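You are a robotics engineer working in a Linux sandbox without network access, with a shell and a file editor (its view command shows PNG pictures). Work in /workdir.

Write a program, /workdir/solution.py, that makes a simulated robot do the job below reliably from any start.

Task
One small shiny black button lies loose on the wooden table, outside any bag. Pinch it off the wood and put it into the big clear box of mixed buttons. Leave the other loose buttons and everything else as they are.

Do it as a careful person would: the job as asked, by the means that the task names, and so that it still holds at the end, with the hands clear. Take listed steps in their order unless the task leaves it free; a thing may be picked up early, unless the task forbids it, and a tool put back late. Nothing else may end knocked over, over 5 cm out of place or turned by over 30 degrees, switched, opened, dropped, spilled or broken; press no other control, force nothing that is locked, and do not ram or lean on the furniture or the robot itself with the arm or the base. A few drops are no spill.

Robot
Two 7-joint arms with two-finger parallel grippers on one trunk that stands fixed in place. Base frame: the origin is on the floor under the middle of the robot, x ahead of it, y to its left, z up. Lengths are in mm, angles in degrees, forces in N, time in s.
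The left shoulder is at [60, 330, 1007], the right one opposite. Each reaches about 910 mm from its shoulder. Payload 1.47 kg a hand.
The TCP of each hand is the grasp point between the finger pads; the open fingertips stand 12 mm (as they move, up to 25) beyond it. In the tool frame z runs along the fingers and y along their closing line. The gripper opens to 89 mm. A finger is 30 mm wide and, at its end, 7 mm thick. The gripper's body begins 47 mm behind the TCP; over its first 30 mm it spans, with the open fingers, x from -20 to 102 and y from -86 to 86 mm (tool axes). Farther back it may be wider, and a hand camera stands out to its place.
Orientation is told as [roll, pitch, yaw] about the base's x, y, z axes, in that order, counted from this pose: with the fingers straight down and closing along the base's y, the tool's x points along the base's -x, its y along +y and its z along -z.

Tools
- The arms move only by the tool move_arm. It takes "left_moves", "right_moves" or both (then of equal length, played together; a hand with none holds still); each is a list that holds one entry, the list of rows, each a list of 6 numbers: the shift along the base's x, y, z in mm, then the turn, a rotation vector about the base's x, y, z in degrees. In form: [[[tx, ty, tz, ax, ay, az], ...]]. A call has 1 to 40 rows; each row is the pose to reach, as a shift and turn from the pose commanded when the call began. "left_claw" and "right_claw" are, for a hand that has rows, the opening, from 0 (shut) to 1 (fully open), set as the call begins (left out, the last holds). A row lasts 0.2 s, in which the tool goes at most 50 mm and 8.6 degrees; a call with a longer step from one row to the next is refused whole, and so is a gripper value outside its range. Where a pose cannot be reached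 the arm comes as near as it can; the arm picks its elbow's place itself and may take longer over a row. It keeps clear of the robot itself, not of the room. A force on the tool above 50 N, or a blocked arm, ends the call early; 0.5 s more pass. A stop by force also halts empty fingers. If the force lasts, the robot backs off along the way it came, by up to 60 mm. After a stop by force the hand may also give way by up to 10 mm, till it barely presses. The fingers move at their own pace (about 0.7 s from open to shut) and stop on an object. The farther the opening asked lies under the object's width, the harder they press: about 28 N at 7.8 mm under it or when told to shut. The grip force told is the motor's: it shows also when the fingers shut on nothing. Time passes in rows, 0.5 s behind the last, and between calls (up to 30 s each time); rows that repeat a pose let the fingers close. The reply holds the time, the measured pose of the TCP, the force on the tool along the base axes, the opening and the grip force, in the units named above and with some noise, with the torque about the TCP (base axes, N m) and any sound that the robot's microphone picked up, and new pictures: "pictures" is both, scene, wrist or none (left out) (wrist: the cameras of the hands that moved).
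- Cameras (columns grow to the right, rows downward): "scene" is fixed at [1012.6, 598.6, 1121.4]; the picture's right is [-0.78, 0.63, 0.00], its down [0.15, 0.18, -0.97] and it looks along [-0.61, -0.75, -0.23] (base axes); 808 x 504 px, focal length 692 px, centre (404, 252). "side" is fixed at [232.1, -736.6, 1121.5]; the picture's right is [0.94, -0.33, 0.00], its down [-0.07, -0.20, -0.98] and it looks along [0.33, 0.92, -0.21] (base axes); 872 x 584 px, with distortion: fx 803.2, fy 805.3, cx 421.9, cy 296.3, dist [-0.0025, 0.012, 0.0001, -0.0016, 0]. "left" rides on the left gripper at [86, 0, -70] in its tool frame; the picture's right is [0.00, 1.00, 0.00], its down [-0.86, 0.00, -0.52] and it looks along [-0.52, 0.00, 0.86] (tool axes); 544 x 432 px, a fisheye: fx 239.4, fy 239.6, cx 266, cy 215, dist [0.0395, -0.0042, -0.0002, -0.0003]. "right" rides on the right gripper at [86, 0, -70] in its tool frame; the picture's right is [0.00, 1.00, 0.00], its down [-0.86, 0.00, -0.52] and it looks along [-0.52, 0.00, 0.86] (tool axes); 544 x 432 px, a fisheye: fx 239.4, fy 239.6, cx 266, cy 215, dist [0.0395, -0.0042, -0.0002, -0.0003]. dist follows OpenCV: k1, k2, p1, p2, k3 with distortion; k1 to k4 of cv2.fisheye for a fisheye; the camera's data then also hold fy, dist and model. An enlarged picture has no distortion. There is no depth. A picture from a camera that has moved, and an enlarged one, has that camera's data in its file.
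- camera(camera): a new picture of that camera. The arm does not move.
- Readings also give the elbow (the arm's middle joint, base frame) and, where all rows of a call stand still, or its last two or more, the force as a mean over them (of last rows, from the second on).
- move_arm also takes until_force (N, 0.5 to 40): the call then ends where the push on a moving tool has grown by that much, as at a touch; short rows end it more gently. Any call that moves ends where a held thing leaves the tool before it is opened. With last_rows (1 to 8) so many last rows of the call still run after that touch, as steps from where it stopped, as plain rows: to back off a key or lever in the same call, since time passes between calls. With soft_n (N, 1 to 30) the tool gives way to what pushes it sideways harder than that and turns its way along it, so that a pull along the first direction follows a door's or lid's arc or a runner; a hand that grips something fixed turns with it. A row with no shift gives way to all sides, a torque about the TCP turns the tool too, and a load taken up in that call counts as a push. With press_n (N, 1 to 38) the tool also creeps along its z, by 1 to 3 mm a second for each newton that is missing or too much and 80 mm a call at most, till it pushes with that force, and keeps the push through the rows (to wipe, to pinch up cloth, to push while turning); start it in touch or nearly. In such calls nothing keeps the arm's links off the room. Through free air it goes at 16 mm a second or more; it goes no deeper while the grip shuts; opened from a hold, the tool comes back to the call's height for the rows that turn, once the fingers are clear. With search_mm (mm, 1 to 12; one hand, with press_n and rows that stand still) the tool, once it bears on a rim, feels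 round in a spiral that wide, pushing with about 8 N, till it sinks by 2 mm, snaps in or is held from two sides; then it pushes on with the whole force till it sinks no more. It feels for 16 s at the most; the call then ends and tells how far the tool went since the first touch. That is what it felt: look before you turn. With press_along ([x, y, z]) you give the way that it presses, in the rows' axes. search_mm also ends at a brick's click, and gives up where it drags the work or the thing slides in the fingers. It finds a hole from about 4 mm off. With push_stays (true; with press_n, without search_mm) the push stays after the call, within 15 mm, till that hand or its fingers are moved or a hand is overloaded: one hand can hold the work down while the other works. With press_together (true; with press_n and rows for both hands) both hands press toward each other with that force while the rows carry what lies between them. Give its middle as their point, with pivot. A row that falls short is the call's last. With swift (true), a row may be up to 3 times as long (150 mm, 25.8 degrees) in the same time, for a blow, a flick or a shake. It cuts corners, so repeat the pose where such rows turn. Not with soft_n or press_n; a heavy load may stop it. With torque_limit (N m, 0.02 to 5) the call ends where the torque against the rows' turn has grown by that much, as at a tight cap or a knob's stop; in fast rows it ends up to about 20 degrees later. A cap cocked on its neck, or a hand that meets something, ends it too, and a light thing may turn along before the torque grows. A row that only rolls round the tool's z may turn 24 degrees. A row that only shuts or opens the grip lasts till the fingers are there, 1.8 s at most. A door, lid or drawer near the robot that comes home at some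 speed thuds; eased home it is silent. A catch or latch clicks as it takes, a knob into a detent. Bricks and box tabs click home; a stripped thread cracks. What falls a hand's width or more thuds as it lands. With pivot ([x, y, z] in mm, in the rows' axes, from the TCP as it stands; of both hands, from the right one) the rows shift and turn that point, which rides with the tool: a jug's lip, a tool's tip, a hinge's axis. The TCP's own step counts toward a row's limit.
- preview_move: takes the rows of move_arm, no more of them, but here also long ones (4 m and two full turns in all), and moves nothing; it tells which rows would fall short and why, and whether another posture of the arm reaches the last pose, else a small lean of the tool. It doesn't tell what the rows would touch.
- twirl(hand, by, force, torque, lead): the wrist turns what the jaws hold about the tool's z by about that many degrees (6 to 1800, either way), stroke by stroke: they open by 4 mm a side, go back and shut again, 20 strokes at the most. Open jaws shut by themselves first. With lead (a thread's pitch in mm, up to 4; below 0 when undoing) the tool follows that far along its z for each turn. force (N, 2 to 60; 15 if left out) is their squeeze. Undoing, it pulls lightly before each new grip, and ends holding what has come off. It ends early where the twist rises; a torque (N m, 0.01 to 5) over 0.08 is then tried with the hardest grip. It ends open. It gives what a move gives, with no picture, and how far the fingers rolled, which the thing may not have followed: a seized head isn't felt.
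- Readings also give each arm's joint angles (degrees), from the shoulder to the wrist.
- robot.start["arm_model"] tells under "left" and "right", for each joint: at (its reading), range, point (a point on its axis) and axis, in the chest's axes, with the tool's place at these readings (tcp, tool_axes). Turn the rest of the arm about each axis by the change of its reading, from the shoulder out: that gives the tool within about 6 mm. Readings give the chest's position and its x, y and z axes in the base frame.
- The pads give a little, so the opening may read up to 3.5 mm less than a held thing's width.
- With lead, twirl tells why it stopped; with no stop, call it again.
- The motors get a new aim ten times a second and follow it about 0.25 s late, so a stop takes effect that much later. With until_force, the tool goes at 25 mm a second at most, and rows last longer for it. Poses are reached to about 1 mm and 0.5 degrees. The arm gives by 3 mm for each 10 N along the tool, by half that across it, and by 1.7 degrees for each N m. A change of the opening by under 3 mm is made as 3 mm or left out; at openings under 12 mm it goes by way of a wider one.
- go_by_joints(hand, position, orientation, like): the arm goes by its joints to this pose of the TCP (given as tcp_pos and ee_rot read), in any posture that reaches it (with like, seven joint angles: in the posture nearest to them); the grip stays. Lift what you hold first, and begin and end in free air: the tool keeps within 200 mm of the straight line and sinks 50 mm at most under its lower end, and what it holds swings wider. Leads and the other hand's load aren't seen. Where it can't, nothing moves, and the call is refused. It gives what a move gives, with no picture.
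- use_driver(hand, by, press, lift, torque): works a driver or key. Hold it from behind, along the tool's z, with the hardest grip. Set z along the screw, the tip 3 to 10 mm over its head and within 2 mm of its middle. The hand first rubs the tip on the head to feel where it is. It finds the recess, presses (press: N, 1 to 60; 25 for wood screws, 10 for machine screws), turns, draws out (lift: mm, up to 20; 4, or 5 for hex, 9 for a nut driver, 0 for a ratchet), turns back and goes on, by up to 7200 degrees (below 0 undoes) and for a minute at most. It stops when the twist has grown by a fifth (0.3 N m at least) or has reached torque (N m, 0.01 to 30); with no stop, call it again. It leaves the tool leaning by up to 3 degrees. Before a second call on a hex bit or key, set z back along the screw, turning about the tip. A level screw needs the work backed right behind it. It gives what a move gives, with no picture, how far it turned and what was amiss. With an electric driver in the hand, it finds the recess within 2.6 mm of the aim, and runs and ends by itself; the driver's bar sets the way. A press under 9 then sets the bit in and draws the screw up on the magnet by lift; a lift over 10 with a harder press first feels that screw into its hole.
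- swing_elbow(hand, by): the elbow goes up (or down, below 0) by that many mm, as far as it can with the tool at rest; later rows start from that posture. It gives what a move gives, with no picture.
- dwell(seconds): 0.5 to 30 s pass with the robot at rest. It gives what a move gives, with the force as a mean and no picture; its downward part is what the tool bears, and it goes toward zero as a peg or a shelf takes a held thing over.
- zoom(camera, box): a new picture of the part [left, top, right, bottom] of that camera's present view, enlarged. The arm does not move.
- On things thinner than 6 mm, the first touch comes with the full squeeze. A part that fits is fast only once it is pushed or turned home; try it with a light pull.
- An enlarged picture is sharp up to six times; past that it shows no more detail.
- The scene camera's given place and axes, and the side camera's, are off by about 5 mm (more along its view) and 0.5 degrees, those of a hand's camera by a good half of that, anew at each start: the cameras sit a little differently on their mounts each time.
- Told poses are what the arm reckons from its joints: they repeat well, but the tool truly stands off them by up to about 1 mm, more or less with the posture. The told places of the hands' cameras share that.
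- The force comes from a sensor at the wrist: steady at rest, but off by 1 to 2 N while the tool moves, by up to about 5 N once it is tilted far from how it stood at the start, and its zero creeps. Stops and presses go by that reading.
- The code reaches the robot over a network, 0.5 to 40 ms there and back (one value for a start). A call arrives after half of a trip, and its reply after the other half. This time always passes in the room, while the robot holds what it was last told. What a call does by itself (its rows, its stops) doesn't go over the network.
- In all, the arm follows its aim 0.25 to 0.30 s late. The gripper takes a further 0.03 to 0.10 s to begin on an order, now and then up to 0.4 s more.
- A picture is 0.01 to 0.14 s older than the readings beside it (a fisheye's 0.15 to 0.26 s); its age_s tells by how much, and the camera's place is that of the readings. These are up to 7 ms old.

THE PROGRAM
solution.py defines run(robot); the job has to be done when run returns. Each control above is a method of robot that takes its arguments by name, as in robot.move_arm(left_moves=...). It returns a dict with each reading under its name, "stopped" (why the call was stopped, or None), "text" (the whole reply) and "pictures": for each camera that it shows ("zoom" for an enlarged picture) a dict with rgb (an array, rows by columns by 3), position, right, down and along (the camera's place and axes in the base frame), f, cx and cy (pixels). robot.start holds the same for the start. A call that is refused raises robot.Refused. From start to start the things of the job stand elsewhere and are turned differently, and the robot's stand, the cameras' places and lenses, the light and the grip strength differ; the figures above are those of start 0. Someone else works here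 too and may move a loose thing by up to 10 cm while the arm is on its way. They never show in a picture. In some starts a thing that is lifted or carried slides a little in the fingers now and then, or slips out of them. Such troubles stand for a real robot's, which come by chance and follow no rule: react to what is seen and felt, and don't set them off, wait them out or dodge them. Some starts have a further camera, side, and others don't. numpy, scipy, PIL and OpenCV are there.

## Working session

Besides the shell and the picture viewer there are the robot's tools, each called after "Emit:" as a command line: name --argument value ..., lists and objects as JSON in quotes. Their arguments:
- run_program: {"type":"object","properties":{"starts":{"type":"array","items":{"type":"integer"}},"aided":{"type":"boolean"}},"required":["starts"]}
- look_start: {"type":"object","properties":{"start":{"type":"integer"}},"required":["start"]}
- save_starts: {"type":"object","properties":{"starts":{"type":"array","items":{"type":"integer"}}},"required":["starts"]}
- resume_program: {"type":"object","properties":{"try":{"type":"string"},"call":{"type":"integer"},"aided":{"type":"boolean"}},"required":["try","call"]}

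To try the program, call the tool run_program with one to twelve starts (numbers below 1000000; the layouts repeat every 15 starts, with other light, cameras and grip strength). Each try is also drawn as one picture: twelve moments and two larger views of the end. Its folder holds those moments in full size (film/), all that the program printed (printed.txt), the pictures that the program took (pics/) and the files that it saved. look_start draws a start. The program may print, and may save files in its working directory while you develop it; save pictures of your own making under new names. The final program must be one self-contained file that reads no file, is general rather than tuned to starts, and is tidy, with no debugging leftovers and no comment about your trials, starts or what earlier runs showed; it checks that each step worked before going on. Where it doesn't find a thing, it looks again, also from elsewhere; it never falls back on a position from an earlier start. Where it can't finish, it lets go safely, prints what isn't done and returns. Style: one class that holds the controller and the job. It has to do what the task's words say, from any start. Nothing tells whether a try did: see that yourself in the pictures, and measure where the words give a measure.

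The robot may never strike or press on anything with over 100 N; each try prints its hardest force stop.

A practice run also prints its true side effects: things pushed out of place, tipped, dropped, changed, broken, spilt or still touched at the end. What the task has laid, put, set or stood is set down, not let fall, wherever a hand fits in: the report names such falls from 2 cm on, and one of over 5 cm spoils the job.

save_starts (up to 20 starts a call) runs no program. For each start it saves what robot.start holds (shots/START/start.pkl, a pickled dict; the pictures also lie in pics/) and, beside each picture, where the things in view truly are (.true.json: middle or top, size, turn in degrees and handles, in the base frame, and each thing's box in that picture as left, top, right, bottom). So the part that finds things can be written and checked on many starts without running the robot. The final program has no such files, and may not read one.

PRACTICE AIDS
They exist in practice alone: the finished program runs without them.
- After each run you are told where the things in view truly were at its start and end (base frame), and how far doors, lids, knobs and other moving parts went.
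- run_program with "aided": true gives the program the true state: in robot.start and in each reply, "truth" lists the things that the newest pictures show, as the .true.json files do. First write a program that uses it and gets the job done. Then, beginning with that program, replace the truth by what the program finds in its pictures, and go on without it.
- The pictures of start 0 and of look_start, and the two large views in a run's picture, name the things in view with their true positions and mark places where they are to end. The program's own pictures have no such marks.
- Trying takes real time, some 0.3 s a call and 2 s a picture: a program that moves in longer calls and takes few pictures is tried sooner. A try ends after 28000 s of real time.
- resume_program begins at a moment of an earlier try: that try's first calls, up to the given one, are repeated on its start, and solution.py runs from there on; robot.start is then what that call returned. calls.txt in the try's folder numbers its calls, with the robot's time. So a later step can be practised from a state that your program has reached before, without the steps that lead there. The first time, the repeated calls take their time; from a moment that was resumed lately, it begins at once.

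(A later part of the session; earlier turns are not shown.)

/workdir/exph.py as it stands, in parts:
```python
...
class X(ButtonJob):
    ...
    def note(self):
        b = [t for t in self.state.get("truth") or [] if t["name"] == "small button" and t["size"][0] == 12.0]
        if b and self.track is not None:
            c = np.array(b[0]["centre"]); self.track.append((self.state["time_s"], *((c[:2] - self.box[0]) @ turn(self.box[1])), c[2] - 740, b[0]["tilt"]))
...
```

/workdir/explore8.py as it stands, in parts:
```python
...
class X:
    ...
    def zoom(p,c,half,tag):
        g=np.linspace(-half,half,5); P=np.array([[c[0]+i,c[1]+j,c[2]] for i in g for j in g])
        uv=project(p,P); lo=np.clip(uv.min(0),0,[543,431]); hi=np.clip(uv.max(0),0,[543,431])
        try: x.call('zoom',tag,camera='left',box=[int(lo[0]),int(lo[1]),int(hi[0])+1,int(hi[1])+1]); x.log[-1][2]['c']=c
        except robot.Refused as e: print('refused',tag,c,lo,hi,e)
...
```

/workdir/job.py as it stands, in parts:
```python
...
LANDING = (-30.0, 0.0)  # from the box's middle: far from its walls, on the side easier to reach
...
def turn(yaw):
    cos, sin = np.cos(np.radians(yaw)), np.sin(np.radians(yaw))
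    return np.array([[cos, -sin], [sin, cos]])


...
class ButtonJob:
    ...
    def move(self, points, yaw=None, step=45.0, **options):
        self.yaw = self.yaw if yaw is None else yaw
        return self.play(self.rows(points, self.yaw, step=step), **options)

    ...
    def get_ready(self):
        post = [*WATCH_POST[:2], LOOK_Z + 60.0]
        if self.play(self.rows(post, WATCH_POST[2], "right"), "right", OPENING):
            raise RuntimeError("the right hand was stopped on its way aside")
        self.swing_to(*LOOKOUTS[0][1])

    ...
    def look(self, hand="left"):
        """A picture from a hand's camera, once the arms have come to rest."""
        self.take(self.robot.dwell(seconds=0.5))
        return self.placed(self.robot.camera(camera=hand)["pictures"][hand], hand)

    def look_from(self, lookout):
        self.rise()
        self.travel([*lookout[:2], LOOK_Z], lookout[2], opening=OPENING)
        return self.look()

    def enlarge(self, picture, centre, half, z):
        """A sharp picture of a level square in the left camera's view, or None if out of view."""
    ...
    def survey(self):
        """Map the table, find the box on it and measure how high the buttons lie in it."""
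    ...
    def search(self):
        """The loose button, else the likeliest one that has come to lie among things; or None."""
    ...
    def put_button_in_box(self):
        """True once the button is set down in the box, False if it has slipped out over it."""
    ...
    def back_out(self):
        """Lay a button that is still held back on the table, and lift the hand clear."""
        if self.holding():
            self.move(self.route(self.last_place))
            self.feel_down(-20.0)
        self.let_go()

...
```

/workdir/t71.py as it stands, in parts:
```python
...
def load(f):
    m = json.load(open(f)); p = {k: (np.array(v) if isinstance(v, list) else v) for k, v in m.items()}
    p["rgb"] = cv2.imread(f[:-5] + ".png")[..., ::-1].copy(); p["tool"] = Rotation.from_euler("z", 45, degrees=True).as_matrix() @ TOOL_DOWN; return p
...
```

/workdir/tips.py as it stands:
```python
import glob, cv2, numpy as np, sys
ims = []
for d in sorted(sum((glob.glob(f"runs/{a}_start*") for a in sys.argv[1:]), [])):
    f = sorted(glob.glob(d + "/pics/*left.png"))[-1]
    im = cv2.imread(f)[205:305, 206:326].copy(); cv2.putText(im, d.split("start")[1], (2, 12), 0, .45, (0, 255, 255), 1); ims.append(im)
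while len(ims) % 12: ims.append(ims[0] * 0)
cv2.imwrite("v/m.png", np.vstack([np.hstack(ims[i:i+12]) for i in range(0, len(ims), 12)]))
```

View /workdir/runs/073_start250/film.png

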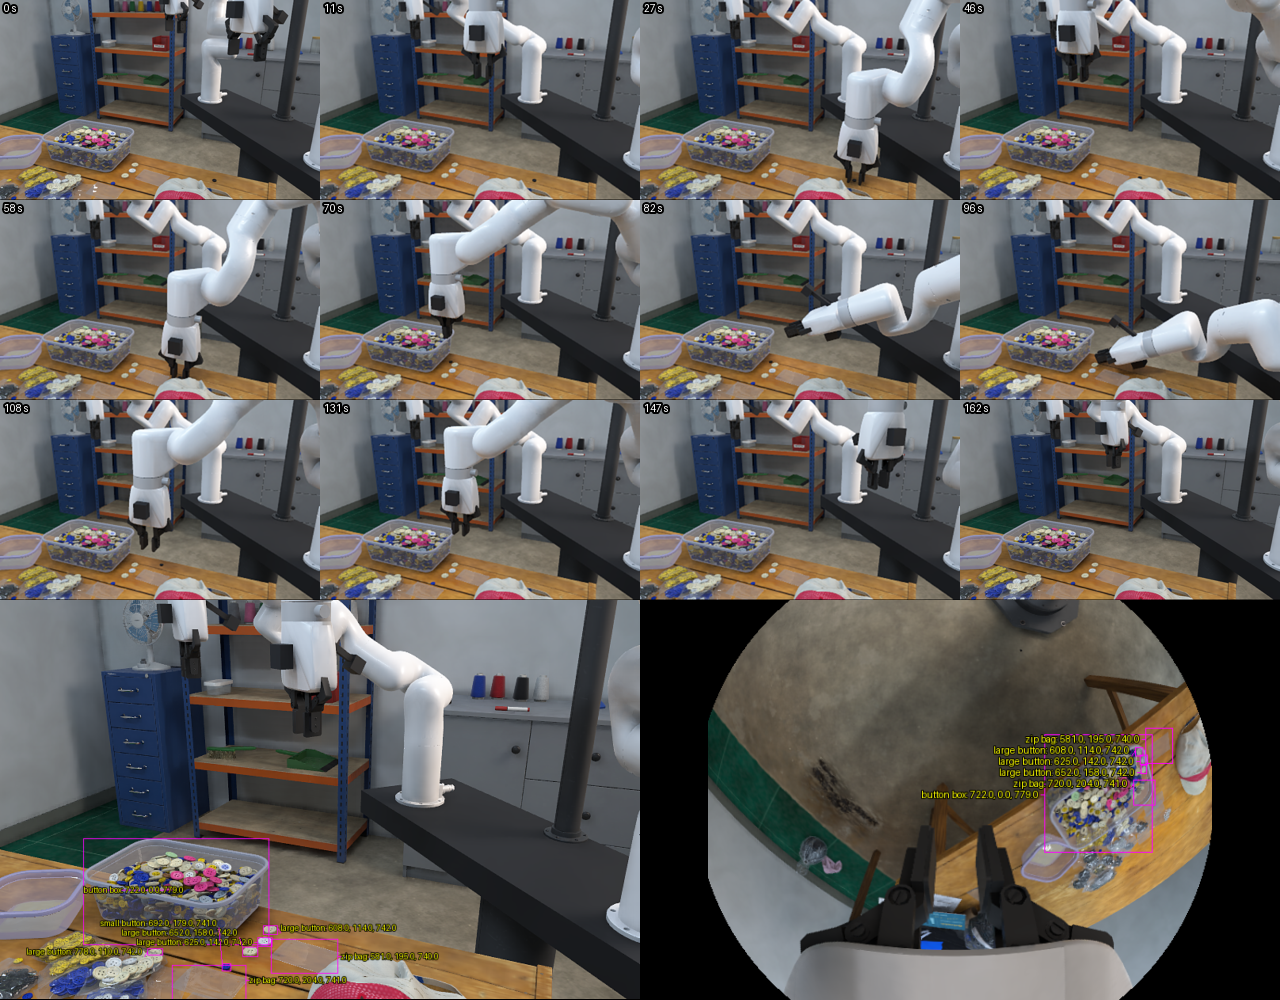

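```bash
cd /workdir && rm -f v/m.png; python3 tips.py 073; cat exp18.py; cat t72.py
```

```text
import pickle
class W(ButtonJob):
    def take(self, reply):
        ButtonJob.take(self, reply)
        b = [t for t in reply.get("truth") or [] if t["name"] == "small button" and t["size"][0] == 12.0]
        if b and reply.get("time_s"): self.rec.append((reply["time_s"], *b[0]["centre"], b[0]["tilt"]))
    def lower_to_heap(self):
        dip, gap, hold = self.var
        a = self.look()
        touched = self.feel_down(self.heap_top - dip)
        b = self.look()
        g = square_grid(self.tcp()[:2], 50.0, 0.7)
        ag = np.array([likeness([a, b], g, self.table_z + z)[0] for z in (45, 52, 59, 66)]).max(0)
        self.stay()
        self.note += f" ncc={np.median(ag[ag != 0]):.2f} h={self.tip_height():.0f}" + (" FORCE" if touched else "") + ("" if self.holding() else " lateslip")
        self.i = len(self.rec) - 1
        self.stay(opening=gap); t = self.state["time_s"]
        while self.state["time_s"] < t + hold: self.stay()
    def table_is_clear(self):
        i = self.i if self.i is not None else len(self.rec) - 3
        self.look_from(self.lookouts[1])
        while self.state["time_s"] < self.rec[i][0] + WATCH: self.take(self.robot.dwell(seconds=0.5))
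        R = np.array(self.rec[i:]); d = np.linalg.norm(np.diff(R[:, 1:4], axis=0), axis=1); t = R[1:, 0] - R[0, 0]
        L = np.c_[(R[:, 1:3] - self.box[0]) @ turn(self.box[1]), R[:, 3] - 740]
        self.note += " " + ">".join(",".join(f"{v:.0f}" for v in L[j]) for j in (0, -1)) + " | " + " ".join(f"{a:.0f}s:{b:.0f}" for a, b in zip(t, d) if b >= 2.5) + (" THUD" if self.thud else "")
        pickle.dump((self.var, self.note, R, self.box), open("w.pkl", "wb"))
        return True
def run(robot):
    j = W(robot); j.rec = []; j.i = None; j.var = VARIANTS[np.random.default_rng().integers(len(VARIANTS))]; j.note = f"{j.var}"
    try:
        j.get_ready(); j.survey(); j.put_button_in_box()
    except RuntimeError as e: j.note += str(e); j.back_out()
    print(j.note)
    j.move([300.0, 620.0, 1150.0], 150.0)
import glob, re, numpy as np, ast
from job import turn
for f in sorted(glob.glob("runs/0[2-5]*/log.txt")):
    L = open(f).read().splitlines(); box = None
    for i, l in enumerate(L):
        m = re.search(r">> fit_box \(.*?array\(\[\s*([-\d.]+),\s*([-\d.]+)", l)
        if m and box is None: box = np.array([float(m[1]), float(m[2])])
        if " carry" in l and "left the tool" in l and box is not None:
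            tcp = ast.literal_eval(re.search(r"\[[-\d., ]+\]", l)[0])
            rest = None
            for k in L[i + 1:i + 7]:
                b = re.search(r"\[\((\[[-\d., ]+\])", k)
                if b: rest = ast.literal_eval(b[1])
            a = (np.array(tcp[:2]) - box) @ turn(-44); h = tcp[2] - 765
            r = None if rest is None else (np.r_[(np.array(rest[:2]) - box) @ turn(-44), rest[2] - 740]).round().astype(int).tolist()
            if h > 30 and a[0] < -100: print(f[5:-8].replace("_start", "_"), a.round().astype(int).tolist(), round(h), "->", r, end=" | ")
```

View /workdir/v/m.png

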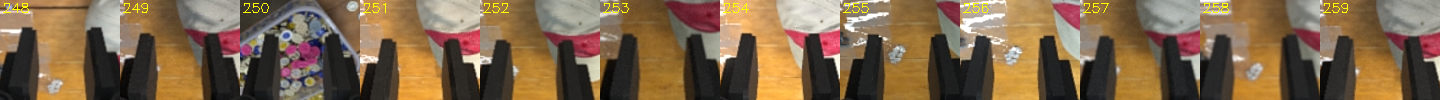

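```bash
cd /workdir && ls runs/*/log.txt | sed 's/_start.*//' | sort | uniq -c | tr '\n' ' '; f=$(ls runs/05*/log.txt | head -1); grep -h "fit_box" $f | head -3; grep -l "left the tool\|leaves\|slip" runs/*/log.txt | wc -l; grep -h "carry" runs/0[3-6]*/log.txt | grep -v ">>" | awk '{$1="";print}' | grep -i "[a-z] [a-z]* [a-z]* [a-z]* [a-z]" | head -5
```

```text
      3 runs/005       1 runs/006       4 runs/007       8 runs/008       2 runs/009       4 runs/010       6 runs/011       6 runs/012       8 runs/013       8 runs/014       8 runs/015       1 runs/016       1 runs/017       5 runs/018       6 runs/023       6 runs/026       6 runs/027      12 runs/028      12 runs/034       8 runs/039      12 runs/047      12 runs/050      12 runs/052      12 runs/053       3 runs/057       4 runs/058      12 runs/059    >> fit_box (np.float32(0.75586146), array([716.,   1.]), -44) 
   >> fit_box (np.float32(0.69644547), array([713.,   1.]), -44) 
   >> fit_box (np.float32(0.76856667), array([719.,  -2.]), -44) 
46
 w/carry move_arm 19 105.2 stopped in row 7 (left hand): the held thing left the tool; the commanded p [526.5, 191.5, 774.7] 45.1 [-0.5, 0.6, 0.3] 0.0 21.0
 w/carry move_arm 15 129.6 stopped in row 9 (left hand): the held thing left the tool; the commanded p [602.0, 107.1, 848.1] 45.2 [-0.4, 0.4, -0.2] 0.0 20.8
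 w/carry move_arm 18 103.7 stopped in row 15 (left hand): the held thing left the tool; the commanded [625.4, 15.0, 848.8] 45.1 [0.0, -0.4, 0.4] 0.0 22.7
 w/carry move_arm 18 93.6 stopped in row 3 (left hand): the held thing left the tool; the commanded p [468.2, 175.1, 774.0] 45.2 [0.1, 0.3, -0.1] 0.0 22.1
 w/carry move_arm 12 97.5 stopped in row 12 (left hand): the held thing left the tool; the commanded [711.6, -58.4, 841.3] 45.4 [-0.3, 0.4, 0.2] 0.0 20.8
```

```bash
cd /workdir && cat > t72.py <<'E'
import glob, re, numpy as np, ast
from job import turn
for f in sorted(glob.glob("runs/0[0-5]*/log.txt")):
    L = open(f).read().splitlines(); box = None
    for i, l in enumerate(L):
        m = re.search(r">> fit_box \(.*?array\(\[\s*([-\d.]+),\s*([-\d.]+)", l)
        if m and box is None: box = np.array([float(m[1]), float(m[2])])
        if "carry move_arm" in l and "left the tool" in l and box is not None:
            tcp = ast.literal_eval(re.search(r"\[[-\d., ]+\]", l)[0])
            rest = None
            for k in L[i + 1:i + 7]:
                b = re.search(r"\[\((\[[-\d., ]+\])", k)
                if b: rest = ast.literal_eval(b[1])
            a = (np.array(tcp[:2]) - box) @ turn(-44); h = tcp[2] - 765
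            r = None if rest is None else (np.r_[(np.array(rest[:2]) - box) @ turn(-44), rest[2] - 740]).round().astype(int).tolist()
            print(f[5:-8].replace("_start", "_"), a.round().astype(int).tolist(), round(h), "->", r)
E
python3 t72.py
```

```text
010_4 [-95, 19] 87 -> None
013_26 [-81, 1] 87 -> [-107, 1, 14]
014_4 [-272, 4] 9 -> [-299, -8, 1]
015_4 [-120, 3] 85 -> [-159, 127, 2]
023_35 [-27, -27] 84 -> [-13, -35, 49]
023_4 [0, 11] 90 -> [18, 35, 58]
026_30 [3, 11] 85 -> [19, 7, 49]
026_35 [-258, 1] 9 -> [-281, -4, 1]
026_4 [-31, -15] 86 -> [-52, -6, 54]
027_35 [-194, -1] 49 -> [-222, 4, 1]
027_35 [-168, -2] 84 -> [-200, 6, 1]
027_35 [-157, -3] 83 -> [-197, -11, 6]
028_43 [-7, 12] 79 -> None
028_44 [-179, -3] 67 -> [-191, -9, 1]
028_51 [-46, 6] 72 -> None
034_53 [-271, 3] 10 -> [-292, -33, 1]
034_53 [-158, -5] 83 -> [-163, 3, 5]
034_54 [-129, -1] 84 -> [-143, -483, -739]
034_56 [-349, 1] 9 -> [-351, 0, 1]
034_57 [-12, 2] 76 -> None
034_61 [-306, 5] 9 -> [-336, 12, 1]
039_35 [-154, 4] 85 -> [-108, 111, 6]
039_53 [-22, 16] 72 -> None
039_54 [-7, -21] 74 -> None
047_90 [-105, -24] 84 -> [-139, -41, 1]
047_92 [-180, -9] 74 -> [-215, 12, 2]
047_96 [-234, 153] 39 -> [-235, 176, 1]
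050_140 [-71, -14] 81 -> [-105, -19, 39]
050_141 [-106, 6] 83 -> [-222, -16, 1]
050_143 [-155, -9] 85 -> [-206, 1, 1]
050_145 [-22, -21] 79 -> [-27, -19, 48]
050_151 [-306, 10] 8 -> [-339, 36, 1]
052_160 [-207, -11] 42 -> [-220, -8, 1]
053_168 [-196, -4] 45 -> [-233, -8, 1]
053_168 [-37, -17] 80 -> [-79, -13, 42]
053_174 [-124, -10] 85 -> [-172, -32, 1]
059_178 [-156, -2] 85 -> [-265, 8, 1]
059_186 [-225, 123] 18 -> [-271, 186, 1]
```

```bash
cd /workdir && cat > exp19.py <<'E'


import pickle
class W(ButtonJob):
    def take(self, reply):
        ButtonJob.take(self, reply)
        b = [t for t in reply.get("truth") or [] if t["name"] == "small button" and t["size"][0] == 12.0]
        if b and reply.get("time_s"): self.rec.append((reply["time_s"], *b[0]["centre"], b[0]["tilt"]))
    def set_down(self):
        r = ButtonJob.set_down(self)
        self.i = len(self.rec) - 3
        return r
    def table_is_clear(self):
        i = self.i if self.i is not None else len(self.rec) - 3
        self.look_from(self.lookouts[1])
        pics = []
        while self.state["time_s"] < self.rec[i][0] + WATCH:
            for _ in range(5): self.take(self.robot.dwell(seconds=3.5))
            if len(pics) % 1 == 0:
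                p = self.enlarge(self.look(), self.box[0] + LANDING, 70.0, self.table_z + 60)
                pics.append((self.state["time_s"] - self.rec[i][0], cv2.imencode(".jpg", p["rgb"], [1, 95])[1]))
        R = np.array(self.rec[i:]); d = np.linalg.norm(np.diff(R[:, 1:4], axis=0), axis=1); t = R[1:, 0] - R[0, 0]
        L = np.c_[(R[:, 1:3] - self.box[0]) @ turn(self.box[1]), R[:, 3] - 740]
        self.note += f" n={len(R)} " + ">".join(",".join(f"{v:.0f}" for v in L[j]) for j in (0, -1)) + " | " + " ".join(f"{a:.0f}s:{b:.0f}" for a, b in zip(t, d) if b >= 1.9) + (" THUD" if self.thud else "")
        pickle.dump((self.note, R, self.box, pics), open("w.pkl", "wb"))
        return True
def run(robot):
    j = W(robot); j.rec = []; j.i = None; j.note = ""
    try:
        j.get_ready(); j.survey(); j.put_button_in_box()
    except RuntimeError as e: j.note += str(e); j.back_out()
    print(j.note[:300])
    j.move([300.0, 620.0, 1150.0], 150.0)
WATCH = 200.0
E
cat job.py exp19.py > solution.py
```

```text
(no output)
```

Emit:
run_program --starts '[1024,1025,1026,1027,1028,1029,1030,1031,1032,1033,1034,1035]' --aided true

```text
start 1024: the program ran to its end; ended at 259 s after 113 calls; force stops 0; side effects: none; picture: runs/074_start1024/film.png
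truly, at the start (base frame, mm): small button middle [474.0, 209.0, 741.0], turned -42.0 degrees; button box middle [722.0, -71.0, 779.0], turned -44.0 degrees; baseball cap middle [578.0, 316.0, 768.0]; large button middle [608.0, 43.0, 742.0], turned 52.0 degrees; zip bag middle [581.0, 124.0, 740.0]; large button middle [625.0, 71.0, 742.0], turned 12.0 degrees; large button middle [652.0, 87.0, 742.0], turned -28.0 degrees
truly, at the end (base frame, mm): button box middle [722.0, -71.0, 779.0], turned -44.0 degrees
 n=61 -17,-12,74>-144,106,1 | 1s:22 22s:38 43s:175

start 1025: the program ran to its end; ended at 252 s after 109 calls; force stops 0; side effects: button black was dropped, not set down; small button was let fall 5 cm into its place; picture: runs/074_start1025/film.png
truly, at the start (base frame, mm): small button middle [415.0, 275.0, 741.0], turned 134.0 degrees; button box middle [722.0, 0.0, 779.0], turned -44.0 degrees; baseball cap middle [577.0, 387.0, 768.0]; zip bag middle [581.0, 195.0, 740.0]; large button middle [625.0, 142.0, 742.0], turned 12.0 degrees; large button middle [652.0, 158.0, 742.0], turned -28.0 degrees; large button middle [608.0, 114.0, 742.0], turned 52.0 degrees; zip bag middle [720.0, 204.0, 741.0]; zip bag middle [752.0, 280.0, 741.0]; zip bag middle [752.0, 262.0, 740.0]; zip bag middle [783.0, 306.0, 742.0]; zip bag middle [776.0, 195.0, 743.0]; bag of a few white buttons middle [802.0, 356.0, 743.0], turned -45.0 degrees
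truly, at the end (base frame, mm): button box middle [722.0, 0.0, 779.0], turned -44.0 degrees
 n=13 -22,-20,71>-15,-29,41 | 1s:15 11s:8 13s:6 21s:4 33s:8 37s:2

start 1026: the program ran to its end; ended at 258 s after 126 calls; force stops 0; side effects: none; picture: runs/074_start1026/film.png
truly, at the start (base frame, mm): small button middle [641.0, 251.0, 741.0], turned 159.0 degrees; button box middle [687.0, -35.0, 779.0], turned -44.0 degrees; large button middle [573.0, 79.0, 742.0], turned 52.0 degrees; large button middle [590.0, 107.0, 742.0], turned 12.0 degrees; large button middle [616.0, 122.0, 742.0], turned -28.0 degrees; zip bag middle [546.0, 160.0, 740.0]; baseball cap middle [542.0, 352.0, 768.0]
truly, at the end (base frame, mm): small button middle [649.0, -42.0, 782.0], turned 160.0 degrees; button box middle [687.0, -35.0, 779.0], turned -44.0 degrees
 n=61 -22,-24,72>-22,-26,42 | 1s:16 11s:14

start 1027: the program ran to its end; ended at 254 s after 113 calls; force stops 0; side effects: none; picture: runs/074_start1027/film.png
truly, at the start (base frame, mm): small button middle [407.0, 206.0, 741.0], turned -171.0 degrees; button box middle [722.0, -71.0, 779.0], turned -44.0 degrees; baseball cap middle [578.0, 316.0, 768.0]; zip bag middle [581.0, 124.0, 740.0]; large button middle [608.0, 43.0, 742.0], turned 52.0 degrees; large button middle [625.0, 71.0, 742.0], turned 12.0 degrees; large button middle [652.0, 87.0, 742.0], turned -28.0 degrees; small button middle [692.0, 108.0, 741.0], turned 79.0 degrees
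truly, at the end (base frame, mm): small button middle [687.0, -77.0, 791.0], turned 152.0 degrees; button box middle [722.0, -71.0, 779.0], turned -44.0 degrees
 n=61 -18,-22,69>-17,-24,51 | 1s:14 12s:4

start 1028: the program ran to its end; ended at 256 s after 114 calls; force stops 0; side effects: none; picture: runs/074_start1028/film.png
truly, at the start (base frame, mm): small button middle [450.0, 275.0, 741.0], turned -94.0 degrees; button box middle [722.0, 0.0, 779.0], turned -44.0 degrees; baseball cap middle [578.0, 387.0, 768.0]; zip bag middle [581.0, 195.0, 740.0]; large button middle [625.0, 142.0, 742.0], turned 12.0 degrees; large button middle [608.0, 114.0, 742.0], turned 52.0 degrees; large button middle [652.0, 157.0, 742.0], turned -28.0 degrees; small button middle [692.0, 179.0, 741.0], turned 79.0 degrees; zip bag middle [720.0, 204.0, 741.0]
truly, at the end (base frame, mm): small button middle [692.0, 9.0, 792.0], turned -69.0 degrees; button box middle [722.0, 0.0, 779.0], turned -44.0 degrees
 n=61 -22,-19,73>-27,-19,52 | 2s:22 12s:2

start 1029: the program ran to its end; ended at 259 s after 111 calls; force stops 0; side effects: small button was let fall 3 cm into its place; picture: runs/074_start1029/film.png
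truly, at the start (base frame, mm): small button middle [421.0, 159.0, 741.0], turned 60.0 degrees; button box middle [722.0, -70.0, 779.0], turned -44.0 degrees; baseball cap middle [577.0, 317.0, 768.0]; zip bag middle [581.0, 124.0, 740.0]; large button middle [608.0, 44.0, 742.0], turned 52.0 degrees; large button middle [625.0, 71.0, 742.0], turned 12.0 degrees; large button middle [652.0, 87.0, 742.0], turned -28.0 degrees
truly, at the end (base frame, mm): small button middle [670.0, -52.0, 788.0], turned -11.0 degrees; button box middle [722.0, -70.0, 779.0], turned -44.0 degrees
 n=65 -48,-21,50>-46,-23,48 | 18s:2

start 1030: the program ran to its end; ended at 258 s after 114 calls; force stops 0; side effects: none; picture: runs/074_start1030/film.png
truly, at the start (base frame, mm): small button middle [428.0, 274.0, 741.0], turned 79.0 degrees; button box middle [722.0, 0.0, 779.0], turned -44.0 degrees; baseball cap middle [577.0, 387.0, 768.0]; zip bag middle [581.0, 195.0, 740.0]; large button middle [625.0, 142.0, 742.0], turned 12.0 degrees; large button middle [652.0, 158.0, 742.0], turned -28.0 degrees; large button middle [608.0, 114.0, 742.0], turned 52.0 degrees; small button middle [692.0, 179.0, 741.0], turned 79.0 degrees; zip bag middle [720.0, 204.0, 741.0]; zip bag middle [752.0, 280.0, 741.0]; zip bag middle [752.0, 262.0, 740.0]
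truly, at the end (base frame, mm): small button middle [695.0, -5.0, 790.0], turned 50.0 degrees; button box middle [722.0, 0.0, 779.0], turned -44.0 degrees
 n=61 -23,-19,71>-17,-25,50 | 1s:17 12s:8

start 1031: the program ran to its end; ended at 255 s after 113 calls; force stops 0; side effects: none; picture: runs/074_start1031/film.png
truly, at the start (base frame, mm): button box middle [722.0, -71.0, 779.0], turned -44.0 degrees; baseball cap middle [578.0, 316.0, 768.0]; zip bag middle [581.0, 124.0, 740.0]
truly, at the end (base frame, mm): small button middle [684.0, -69.0, 794.0], turned 55.0 degrees; button box middle [722.0, -71.0, 779.0], turned -44.0 degrees
 n=61 -18,-20,74>-26,-19,54 | 1s:18 12s:8

start 1032: the program ran to its end; ended at 253 s after 108 calls; force stops 0; side effects: none; picture: runs/074_start1032/film.png
truly, at the start (base frame, mm): small button middle [538.0, 53.0, 741.0], turned -79.0 degrees; button box middle [722.0, -70.0, 779.0], turned -44.0 degrees; baseball cap middle [577.0, 317.0, 768.0]; zip bag middle [581.0, 124.0, 740.0]; large button middle [608.0, 44.0, 742.0], turned 52.0 degrees; large button middle [625.0, 71.0, 742.0], turned 12.0 degrees; large button middle [652.0, 87.0, 742.0], turned -28.0 degrees; small button middle [692.0, 109.0, 741.0], turned 79.0 degrees; zip bag middle [720.0, 133.0, 741.0]
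truly, at the end (base frame, mm): small button middle [685.0, -62.0, 794.0], turned 67.0 degrees; button box middle [722.0, -70.0, 779.0], turned -44.0 degrees
 n=61 -19,-19,71>-29,-15,54 | 1s:17 12s:4 13s:4

start 1033: the program ran to its end; ended at 312 s after 153 calls; force stops 0; side effects: none; picture: runs/074_start1033/film.png
truly, at the start (base frame, mm): small button middle [401.0, 169.0, 741.0], turned -130.0 degrees; button box middle [687.0, -106.0, 779.0], turned -44.0 degrees; baseball cap middle [542.0, 281.0, 768.0]; zip bag middle [546.0, 89.0, 740.0]; large button middle [590.0, 36.0, 742.0], turned 12.0 degrees; large button middle [573.0, 8.0, 742.0], turned 52.0 degrees; large button middle [616.0, 51.0, 742.0], turned -28.0 degrees; small button middle [656.0, 73.0, 741.0], turned 79.0 degrees; zip bag middle [685.0, 98.0, 741.0]; zip bag middle [717.0, 173.0, 741.0]; zip bag middle [716.0, 156.0, 740.0]; zip bag middle [748.0, 200.0, 742.0]
truly, at the end (base frame, mm): small button middle [621.0, -84.0, 782.0], turned 58.0 degrees; button box middle [688.0, -107.0, 779.0], turned -44.0 degrees
 n=65 -54,-20,46>-58,-24,42 | 10s:4

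start 1034: the program ran to its end; ended at 257 s after 113 calls; force stops 0; side effects: none; picture: runs/074_start1034/film.png
truly, at the start (base frame, mm): small button middle [421.0, 186.0, 741.0], turned -65.0 degrees; button box middle [722.0, -70.0, 779.0], turned -44.0 degrees; baseball cap middle [577.0, 317.0, 768.0]
truly, at the end (base frame, mm): small button middle [685.0, -66.0, 793.0], turned -147.0 degrees; button box middle [722.0, -70.0, 779.0], turned -44.0 degrees
 n=61 -18,-22,70>-26,-18,53 | 1s:13 11s:4 43s:5

start 1035: the program ran to its end; ended at 248 s after 108 calls; force stops 0; side effects: none; picture: runs/074_start1035/film.png
truly, at the start (base frame, mm): small button middle [443.0, 163.0, 741.0], turned 13.0 degrees; button box middle [652.0, -71.0, 779.0], turned -44.0 degrees; baseball cap middle [507.0, 316.0, 768.0]; zip bag middle [511.0, 124.0, 740.0]; large button middle [554.0, 71.0, 742.0], turned 12.0 degrees; large button middle [538.0, 43.0, 742.0], turned 52.0 degrees
truly, at the end (base frame, mm): small button middle [612.0, -63.0, 792.0], turned 52.0 degrees; button box middle [652.0, -71.0, 779.0], turned -44.0 degrees
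 n=61 -22,-19,67>-31,-19,52 | 1s:16
```

```bash
cd /workdir && cat > t73.py <<'E'
import pickle, glob, cv2, numpy as np, sys
for d in sorted(sum((glob.glob(f"runs/{a}_start*") for a in sys.argv[1:]), [])):
    note, R, box, pics = pickle.load(open(d + "/w.pkl", "rb"))
    ims = [cv2.GaussianBlur(cv2.imdecode(p, 1).astype(np.float32), (0, 0), 3) for t, p in pics]
    out = []
    for a, b in zip(ims, ims[1:]):
        if a.shape != b.shape: out.append("?"); continue
        a = a * (b.mean((0, 1)) / a.mean((0, 1)))
        out.append(f"{100 * (np.abs(a - b).max(-1) > 30).mean():.1f}")
    print(d[-4:], ims[0].shape, [round(t) for t, p in pics][:2], " ".join(out))
E
python3 t73.py 074
```

```text
1024 (544, 544, 3) [39, 60] 0.0 0.0 0.0 0.0 0.0 0.0 0.0 0.0
1025 (544, 544, 3) [38, 59] 0.0 0.0 0.0 0.0 0.0 0.0 0.0 0.0
1026 (544, 544, 3) [37, 59] 0.0 0.0 0.0 0.0 0.0 0.0 0.0 0.0
1027 (544, 544, 3) [38, 60] 0.0 0.3 0.0 0.0 0.0 0.0 0.0 0.0
1028 (544, 544, 3) [38, 59] 0.0 0.0 0.0 0.0 0.0 0.0 0.0 0.0
1029 (544, 544, 3) [27, 49] 0.0 0.0 0.0 0.0 0.0 0.0 0.0 0.0 0.0
1030 (544, 544, 3) [38, 59] 0.0 0.0 0.0 0.0 0.0 0.0 0.0 0.0
1031 (544, 544, 3) [38, 59] 0.0 0.0 0.0 0.1 0.0 3.0 1.4 0.0
1032 (544, 544, 3) [39, 60] 0.0 0.0 0.0 0.0 0.0 0.0 0.0 0.0
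1033 (544, 544, 3) [27, 48] 0.0 0.0 0.0 0.0 0.0 0.0 0.0 0.0 0.0
1034 (544, 544, 3) [38, 60] 0.3 0.0 0.0 0.0 0.0 0.0 0.0 0.0
1035 (544, 544, 3) [38, 59] 0.1 0.0 0.0 0.0 0.0 0.0 0.0 0.0
```

```bash
cd /workdir && rm -f v/m.png && python3 - <<'E'
import pickle, cv2, numpy as np
rows = []
for s, idx in ((1024, (0, 1, 8)), (1025, (0, 1, 8)), (1031, (5, 6, 7))):
    note, R, box, pics = pickle.load(open(f"runs/074_start{s}/w.pkl", "rb"))
    rows.append(np.hstack([cv2.resize(cv2.imdecode(pics[i][1], 1)[..., ::-1], (400, 400), interpolation=cv2.INTER_AREA) for i in idx]))
    if s < 1026:
        R = R.copy(); R[:, 0] -= R[0, 0]; print(R[:18].round(0).astype(int).tolist())
cv2.imwrite("v/m.png", np.vstack(rows))
E
```

```text
[[0, 701, -65, 814, 11], [1, 693, -63, 794, 12], [12, 693, -63, 794, 10], [13, 693, -62, 793, 10], [14, 693, -62, 794, 9], [17, 693, -63, 793, 12], [18, 694, -63, 793, 9], [22, 661, -61, 774, 33], [26, 661, -61, 774, 33], [30, 661, -61, 774, 33], [34, 661, -61, 774, 33], [38, 661, -61, 774, 33], [39, 661, -61, 774, 33], [43, 692, 108, 741, 0], [47, 692, 108, 741, 0], [51, 692, 108, 741, 0], [55, 692, 108, 741, 0], [59, 692, 108, 741, 0]]
[[0, 689, 2, 811, 3], [1, 688, -7, 799, 141], [11, 686, -7, 791, 108], [12, 686, -7, 791, 109], [13, 686, -5, 785, 95], [16, 686, -5, 785, 95], [17, 686, -4, 785, 95], [21, 686, -6, 781, 140], [25, 686, -5, 780, 144], [29, 686, -4, 780, 143], [33, 688, -12, 782, 43], [37, 688, -10, 781, 114], [38, 688, -10, 781, 118]]
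```

View /workdir/v/m.png

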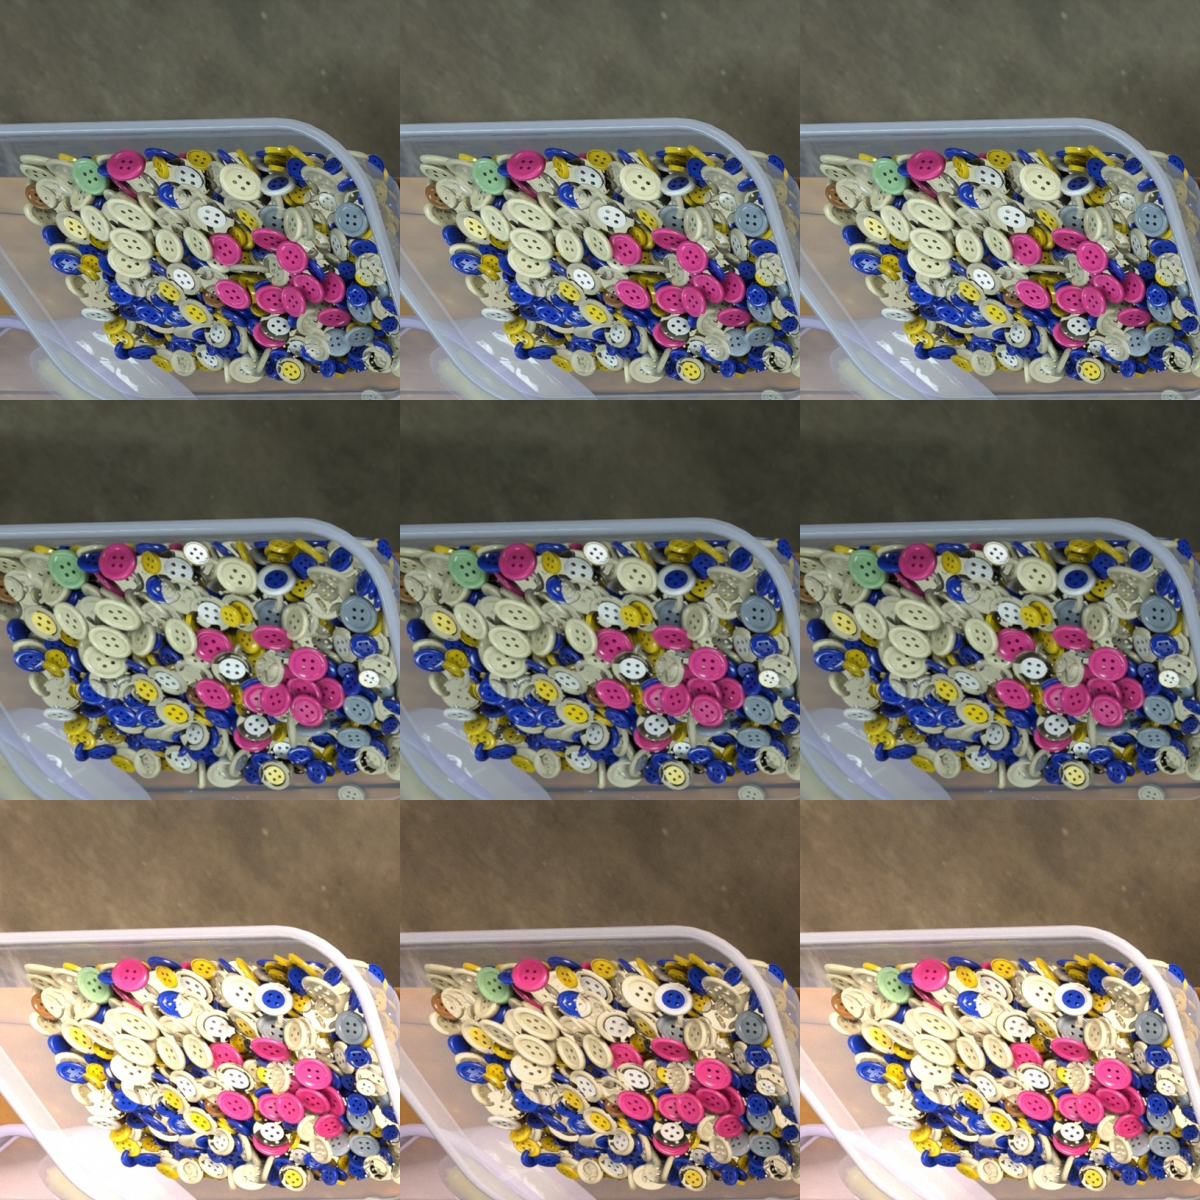

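```bash
cd /workdir && sed -n 28,62p runs/074_start1025/calls.txt | tr '\n' ';'; cat > solution.py <<'E'
def run(robot):
    r = robot.dwell(seconds=0.5)
    print(r["time_s"], [(t["centre"], t.get("tilt")) for t in r.get("truth", []) if t["name"] == "small button"])
E
```

```text
28 39.2 s camera;29 41.7 s move_arm;30 42.6 s move_arm;31 53.1 s dwell;32 54.1 s move_arm;33 55.0 s move_arm;34 57.8 s move_arm;35 58.8 s dwell;36 58.8 s camera;37 62.8 s dwell;38 66.8 s dwell;39 70.8 s dwell;40 74.8 s dwell;41 78.8 s dwell;42 79.9 s dwell;43 79.9 s camera;44 79.9 s zoom;45 83.9 s dwell;46 87.9 s dwell;47 91.9 s dwell;48 95.9 s dwell;49 99.9 s dwell;50 101.0 s dwell;51 101.0 s camera;52 101.0 s zoom;53 105.0 s dwell;54 109.0 s dwell;55 113.0 s dwell;56 117.0 s dwell;57 121.0 s dwell;58 122.1 s dwell;59 122.1 s camera;60 122.1 s zoom;61 126.1 s dwell;62 130.1 s dwell;
```

Emit:
resume_program --try "074_start1025" --call 35 --aided true

```text
start 1025: the program ran to its end; ended at 60 s after 1 calls; force stops 0; side effects: button black was dropped, not set down; small button was let fall 5 cm into its place; picture: runs/075_start1025/film.png
truly, at the start (base frame, mm): small button middle [415.0, 275.0, 741.0], turned 134.0 degrees; button box middle [722.0, 0.0, 779.0], turned -44.0 degrees; baseball cap middle [577.0, 387.0, 768.0]; zip bag middle [581.0, 195.0, 740.0]; large button middle [625.0, 142.0, 742.0], turned 12.0 degrees; large button middle [652.0, 158.0, 742.0], turned -28.0 degrees; large button middle [608.0, 114.0, 742.0], turned 52.0 degrees; zip bag middle [720.0, 204.0, 741.0]; zip bag middle [752.0, 280.0, 741.0]; zip bag middle [752.0, 262.0, 740.0]; zip bag middle [783.0, 306.0, 742.0]; zip bag middle [776.0, 195.0, 743.0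]; bag of a few white buttons middle [802.0, 356.0, 743.0], turned -45.0 degrees
truly, at the end (base frame, mm): small button middle [686.0, -4.0, 783.0], turned 159.0 degrees; button box middle [722.0, 0.0, 779.0], turned -44.0 degrees; zip bag middle [581.0, 195.0, 740.0]; large button middle [608.0, 114.0, 742.0], turned 52.0 degrees; large button middle [625.0, 142.0, 742.0], turned 12.0 degrees; large button middle [652.0, 158.0, 742.0], turned -28.0 degrees; baseball cap middle [577.0, 387.0, 768.0]; zip bag middle [720.0, 204.0, 741.0]; zip bag middle [776.0, 195.0, 743.0]; zip bag middle [752.0, 262.0, 740.0]; large button middle [778.0, 110.0, 742.0], turned 110.0 degrees; zip bag middle [752.0, 280.0, 741.0]; bag of large cream buttons middle [822.0, 154.0, 753.0], turned -45.0 degrees; zip bag middle [783.0, 306.0, 742.0]; bag of blue buttons middle [839.0, 188.0, 746.0], turned -45.0 degrees; bag of small white buttons middle [848.0, 231.0, 753.0], turned -45.0 degrees
59.8 [([686.0, -4.0, 783.0], 111)]
```

Emit:
resume_program --try "074_start1025" --call 30 --aided true

```text
start 1025: the program ran to its end; ended at 44 s after 1 calls; force stops 0; side effects: none; picture: runs/076_start1025/film.png
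truly, at the start (base frame, mm): small button middle [415.0, 275.0, 741.0], turned 134.0 degrees; button box middle [722.0, 0.0, 779.0], turned -44.0 degrees; baseball cap middle [577.0, 387.0, 768.0]; zip bag middle [581.0, 195.0, 740.0]; large button middle [625.0, 142.0, 742.0], turned 12.0 degrees; large button middle [652.0, 158.0, 742.0], turned -28.0 degrees; large button middle [608.0, 114.0, 742.0], turned 52.0 degrees; zip bag middle [720.0, 204.0, 741.0]; zip bag middle [752.0, 280.0, 741.0]; zip bag middle [752.0, 262.0, 740.0]; zip bag middle [783.0, 306.0, 742.0]; zip bag middle [776.0, 195.0, 743.0]; bag of a few white buttons middle [802.0, 356.0, 743.0], turned -45.0 degrees
truly, at the end (base frame, mm): small button middle [688.0, -8.0, 798.0], turned -98.0 degrees; button box middle [722.0, 0.0, 779.0], turned -44.0 degrees; large button middle [608.0, 114.0, 742.0], turned 52.0 degrees; large button middle [778.0, 110.0, 742.0], turned 110.0 degrees; large button middle [625.0, 142.0, 742.0], turned 12.0 degrees; large button middle [652.0, 158.0, 742.0], turned -28.0 degrees; bag of large cream buttons middle [822.0, 154.0, 753.0], turned -45.0 degrees; bag of small yellow buttons middle [878.0, 109.0, 752.0], turned -45.0 degrees; zip bag middle [720.0, 204.0, 741.0]; bag of small yellow buttons middle [892.0, 51.0, 749.0], turned -45.0 degrees; zip bag middle [776.0, 195.0, 743.0]; zip bag middle [581.0, 195.0, 740.0]; bag of blue buttons middle [877.0, 139.0, 748.0], turned -45.0 degrees; new zip bag middle [921.0, -54.0, 745.0]; new zip bag middle [923.0, -51.0, 747.0]; bag of blue buttons middle [839.0, 188.0, 746.0], turned -45.0 degrees
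43.6 [([688.0, -8.0, 798.0], 141)]
```

```bash
cd /workdir && cat > solution.py <<'E'
def run(robot):
    out = []
    for _ in range(11):
        r = robot.dwell(seconds=0.5)
        out.append((r["time_s"], r["left_tcp_pos"][2], [(*[int(v) for v in t["centre"]], t.get("tilt")) for t in r.get("truth", []) if t["name"] == "small button"][:1], r.get("heard")))
    print(out)
E
```

```text
(no output)
```

Emit:
resume_program --try "074_start1025" --call 30 --aided true

```text
start 1025: the program ran to its end; ended at 54 s after 11 calls; force stops 0; side effects: button black was dropped, not set down; small button was let fall 5 cm into its place; picture: runs/077_start1025/film.png
truly, at the start (base frame, mm): small button middle [415.0, 275.0, 741.0], turned 134.0 degrees; button box middle [722.0, 0.0, 779.0], turned -44.0 degrees; baseball cap middle [577.0, 387.0, 768.0]; zip bag middle [581.0, 195.0, 740.0]; large button middle [625.0, 142.0, 742.0], turned 12.0 degrees; large button middle [652.0, 158.0, 742.0], turned -28.0 degrees; large button middle [608.0, 114.0, 742.0], turned 52.0 degrees; zip bag middle [720.0, 204.0, 741.0]; zip bag middle [752.0, 280.0, 741.0]; zip bag middle [752.0, 262.0, 740.0]; zip bag middle [783.0, 306.0, 742.0]; zip bag middle [776.0, 195.0, 743.0]; bag of a few white buttons middle [802.0, 356.0, 743.0], turned -45.0 degrees
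truly, at the end (base frame, mm): small button middle [686.0, -7.0, 791.0], turned 154.0 degrees; button box middle [722.0, 0.0, 779.0], turned -44.0 degrees; large button middle [608.0, 114.0, 742.0], turned 52.0 degrees; large button middle [778.0, 110.0, 742.0], turned 110.0 degrees; large button middle [625.0, 142.0, 742.0], turned 12.0 degrees; large button middle [652.0, 158.0, 742.0], turned -28.0 degrees; bag of large cream buttons middle [822.0, 154.0, 753.0], turned -45.0 degrees; bag of small yellow buttons middle [878.0, 109.0, 752.0], turned -45.0 degrees; zip bag middle [720.0, 204.0, 741.0]; bag of small yellow buttons middle [892.0, 51.0, 749.0], turned -45.0 degrees; zip bag middle [776.0, 195.0, 743.0]; zip bag middle [581.0, 195.0, 740.0]; bag of blue buttons middle [877.0, 139.0, 748.0], turned -45.0 degrees; new zip bag middle [921.0, -54.0, 745.0]; new zip bag middle [923.0, -51.0, 747.0]; bag of blue buttons middle [839.0, 188.0, 746.0], turned -45.0 degrees
[(43.6, 835.3, [(688, -8, 798, 141)], None), (44.6, 835.3, [(688, -8, 798, 140)], None), (45.6, 835.3, [(687, -8, 798, 140)], None), (46.6, 835.3, [(687, -8, 798, 141)], None), (47.7, 835.3, [(687, -7, 804, 143)], None), (48.7, 835.3, [(686, -7, 791, 93)], None), (49.7, 835.3, [(686, -7, 790, 93)], None), (50.7, 835.3, [(686, -7, 793, 95)], None), (51.7, 835.3, [(686, -7, 791, 102)], None), (52.7, 835.3, [(686, -7, 791, 106)], None), (53.7, 835.3, [(686, -7, 791, 109)], None)]
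```

```bash
cd /workdir && cat exp17.py | head -50; python3 - <<'E'
import glob, pickle, collections
for f in sorted(glob.glob("runs/0[67]*/w.pkl")):
    x = pickle.load(open(f, "rb"))
    if isinstance(x[0], str): continue
    print(f[5:8], x[1][:110])
E
grep -n "def lower_to_heap" -A22 job_v12.py
```

```text
import pickle
class W(ButtonJob):
    def take(self, reply):
        ButtonJob.take(self, reply)
        b = [t for t in reply.get("truth") or [] if t["name"] == "small button" and t["size"][0] == 12.0]
        if b and reply.get("time_s"): self.rec.append((reply["time_s"], *b[0]["centre"], b[0]["tilt"]))
    def view(self):
        p = self.look(); return p
    def lower_to_heap(self):
        dip, lift, hold = self.var
        a = self.view()
        touched = self.feel_down(self.heap_top - dip)
        self.t_touch = self.state["time_s"]
        if lift: self.move(self.tcp() + [0.0, 0.0, lift])
        if hold: self.take(self.robot.dwell(seconds=hold))
        b = self.view()
        g = square_grid(self.tcp()[:2], 50.0, 0.7)
        ag = np.array([likeness([a, b], g, self.table_z + z)[0] for z in (45, 52, 59, 66)]).max(0)
        self.note += f" ncc={np.median(ag[ag != 0]):.2f} h={self.tip_height():.0f}" + (" FORCE" if touched else "") + ("" if self.holding() else " lateslip")
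    def table_is_clear(self):
        i = len(self.rec) - 3
        self.look_from(self.lookouts[1])
        while self.state["time_s"] < self.rec[i][0] + WATCH: self.take(self.robot.dwell(seconds=0.5))
        R = np.array(self.rec[i:]); d = np.linalg.norm(np.diff(R[:, 1:4], axis=0), axis=1); t = R[1:, 0] - R[0, 0]
        L = np.c_[(R[:, 1:3] - self.box[0]) @ turn(self.box[1]), R[:, 3] - 740]
        self.note += " " + ">".join(",".join(f"{v:.0f}" for v in L[j]) for j in (0, -1)) + " | " + " ".join(f"{a:.0f}s:{b:.0f}" for a, b in zip(t, d) if b >= 2.5) + (" THUD" if self.thud else "")
        pickle.dump((self.var, self.note, R, self.box), open("w.pkl", "wb"))
        return True
def run(robot):
    j = W(robot); j.rec = []; j.var = VARIANTS[np.random.default_rng().integers(len(VARIANTS))]; j.note = f"{j.var}"
    try:
        j.get_ready(); j.survey(); j.put_button_in_box()
    except RuntimeError as e: j.note += str(e); j.back_out()
    print(j.note)
    j.move([300.0, 620.0, 1150.0], 150.0)
064 (12, 6, 10) ncc=0.36 h=62 lateslip -12,-17,61>-5,-18,55 | 1s:13
064 (12, 6, 10) ncc=0.93 h=65 -18,-22,70>-16,-21,53 | 1s:15
064 (12, 6, 10) ncc=0.47 h=62 -18,-22,67>-28,-14,53 | 1s:17
064 (12, 6, 10) ncc=0.94 h=65 -19,-22,68>-27,-20,52 | 1s:17
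064 (12, 6, 10) ncc=0.54 h=62 -18,-20,67>-44,-24,52 | 1s:17 13s:11 19s:6
064 (12, 6, 10) ncc=0.42 h=62 -22,-20,64>-24,-19,52 | 1s:12
064 (12, 6, 10) ncc=0.35 h=59 -22,-20,60>-39,-22,47 | 1s:17
064 (12, 6, 10) ncc=0.90 h=64 -17,-22,68>-15,-19,55 | 1s:13
064 (12, 6, 10) ncc=0.48 h=63 -22,-22,64>-26,-24,53 | 1s:11
064 (12, 6, 10) -77,6,47>-70,5,40 | 9s:3
064 (12, 6, 10) ncc=0.44 h=65 lateslip -31,-23,54>-32,-22,53 | 
064 (12, 6, 10) ncc=0.95 h=66 -22,-19,67>-30,-2,52 | 1s:13 8s:3 51s:23
072 (2, 17, 10) ncc=0.42 h=72 FORCE lateslip -28,-20,52>-29,-21,51 | 
072 (2, 17, 10) ncc=0.95 h=69 -22,-21,71>-27,-21,53 | 1s:15
072 (2, 17, 10) -89,-72,49>-93,-69,45 | 13s:8 14s:3 47s:3
072 (2, 17, 10) ncc=0.96 h=68 -23,-19,69>-27,-21,53 | 1s:14
072 (2, 17, 10) ncc=0.95 h=68 -17,-21,73>-16,-22,53 | 1s:18
072 (2, 17, 10) ncc=0.96 h=68 -17,-21,73>-26,-24,52 | 1s:18
072 (2, 17, 10) ncc=0.95 h=65 -19,-22,69>-27,-23,53 | 1s:18
072 (2, 17, 10) ncc=0.95 h=68 -17,-19,73>-38,-14,54 | 1s:19 7s:15 29s:23 30s:25
072 (2, 17, 10) ncc=0.97 h=69 -22,-21,71>-25,-24,52 | 1s:17
072 (2, 17, 10) ncc=0.95 h=68 -23,-22,70>-26,-22,54 | 1s:16
072 (2, 17, 10) ncc=0.91 h=66 -17,-21,71>-28,-17,52 | 1s:17
072 (2, 17, 10) ncc=0.96 h=70 -22,-21,72>-19,-19,52 | 1s:18
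755:    def lower_to_heap(self):
756-        """Bring the button down to the others, then ease off so that any it met can settle."""
757-        self.feel_down(self.heap_top - HEAP_DIP)
758-        if self.holding() and self.tip_height() > self.heap_top + 5.0:
759-            raise RuntimeError("the fingers did not get down to the buttons in the box")
760-        self.move(self.tcp() + [0.0, 0.0, HEAP_DIP / 2])
761-        self.take(self.robot.dwell(seconds=SETTLING / 3))
762-
763-    def table_is_clear(self):
764-        """Draw the hand back, let all come to rest and see that the button has stayed in."""
765-        self.look_from(self.lookouts[1])
766-        self.take(self.robot.dwell(seconds=SETTLING))
767-        return not any(map(self.is_loose, self.scan(self.look()))) and not self.thud
768-
769-    # The job
770-
771-    def put_button_in_box(self):
772-        """True once the button is set down in the box, False if it has slipped out over it."""
773-        over_box = drawing = False
774-        for _ in range(ATTEMPTS):
775-            button = self.search()
776-            if not button and self.thud:
777-                raise RuntimeError("it was heard to fall and was not found again")
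```

```bash
cd /workdir && cat > solution.py <<'E'
import time
def run(robot):
    out = []
    r = robot.dwell(seconds=3.5)
    print(r["time_s"], r["left_tcp_pos"], r["left_ee_rot"], r["left_gripper_width"])
    for _ in range(50):
        r = robot.zoom(camera="right", box=[200, 100, 340, 240])
        out.append([(*[int(v) for v in t["centre"]], t.get("tilt")) for t in r.get("truth", []) if t["name"] == "small button"][:1])
    r = robot.dwell(seconds=0.5)
    print(r["time_s"], " ".join(",".join(map(str, o[0])) if o else "-" for o in out))
E
```

```text
(no output)
```

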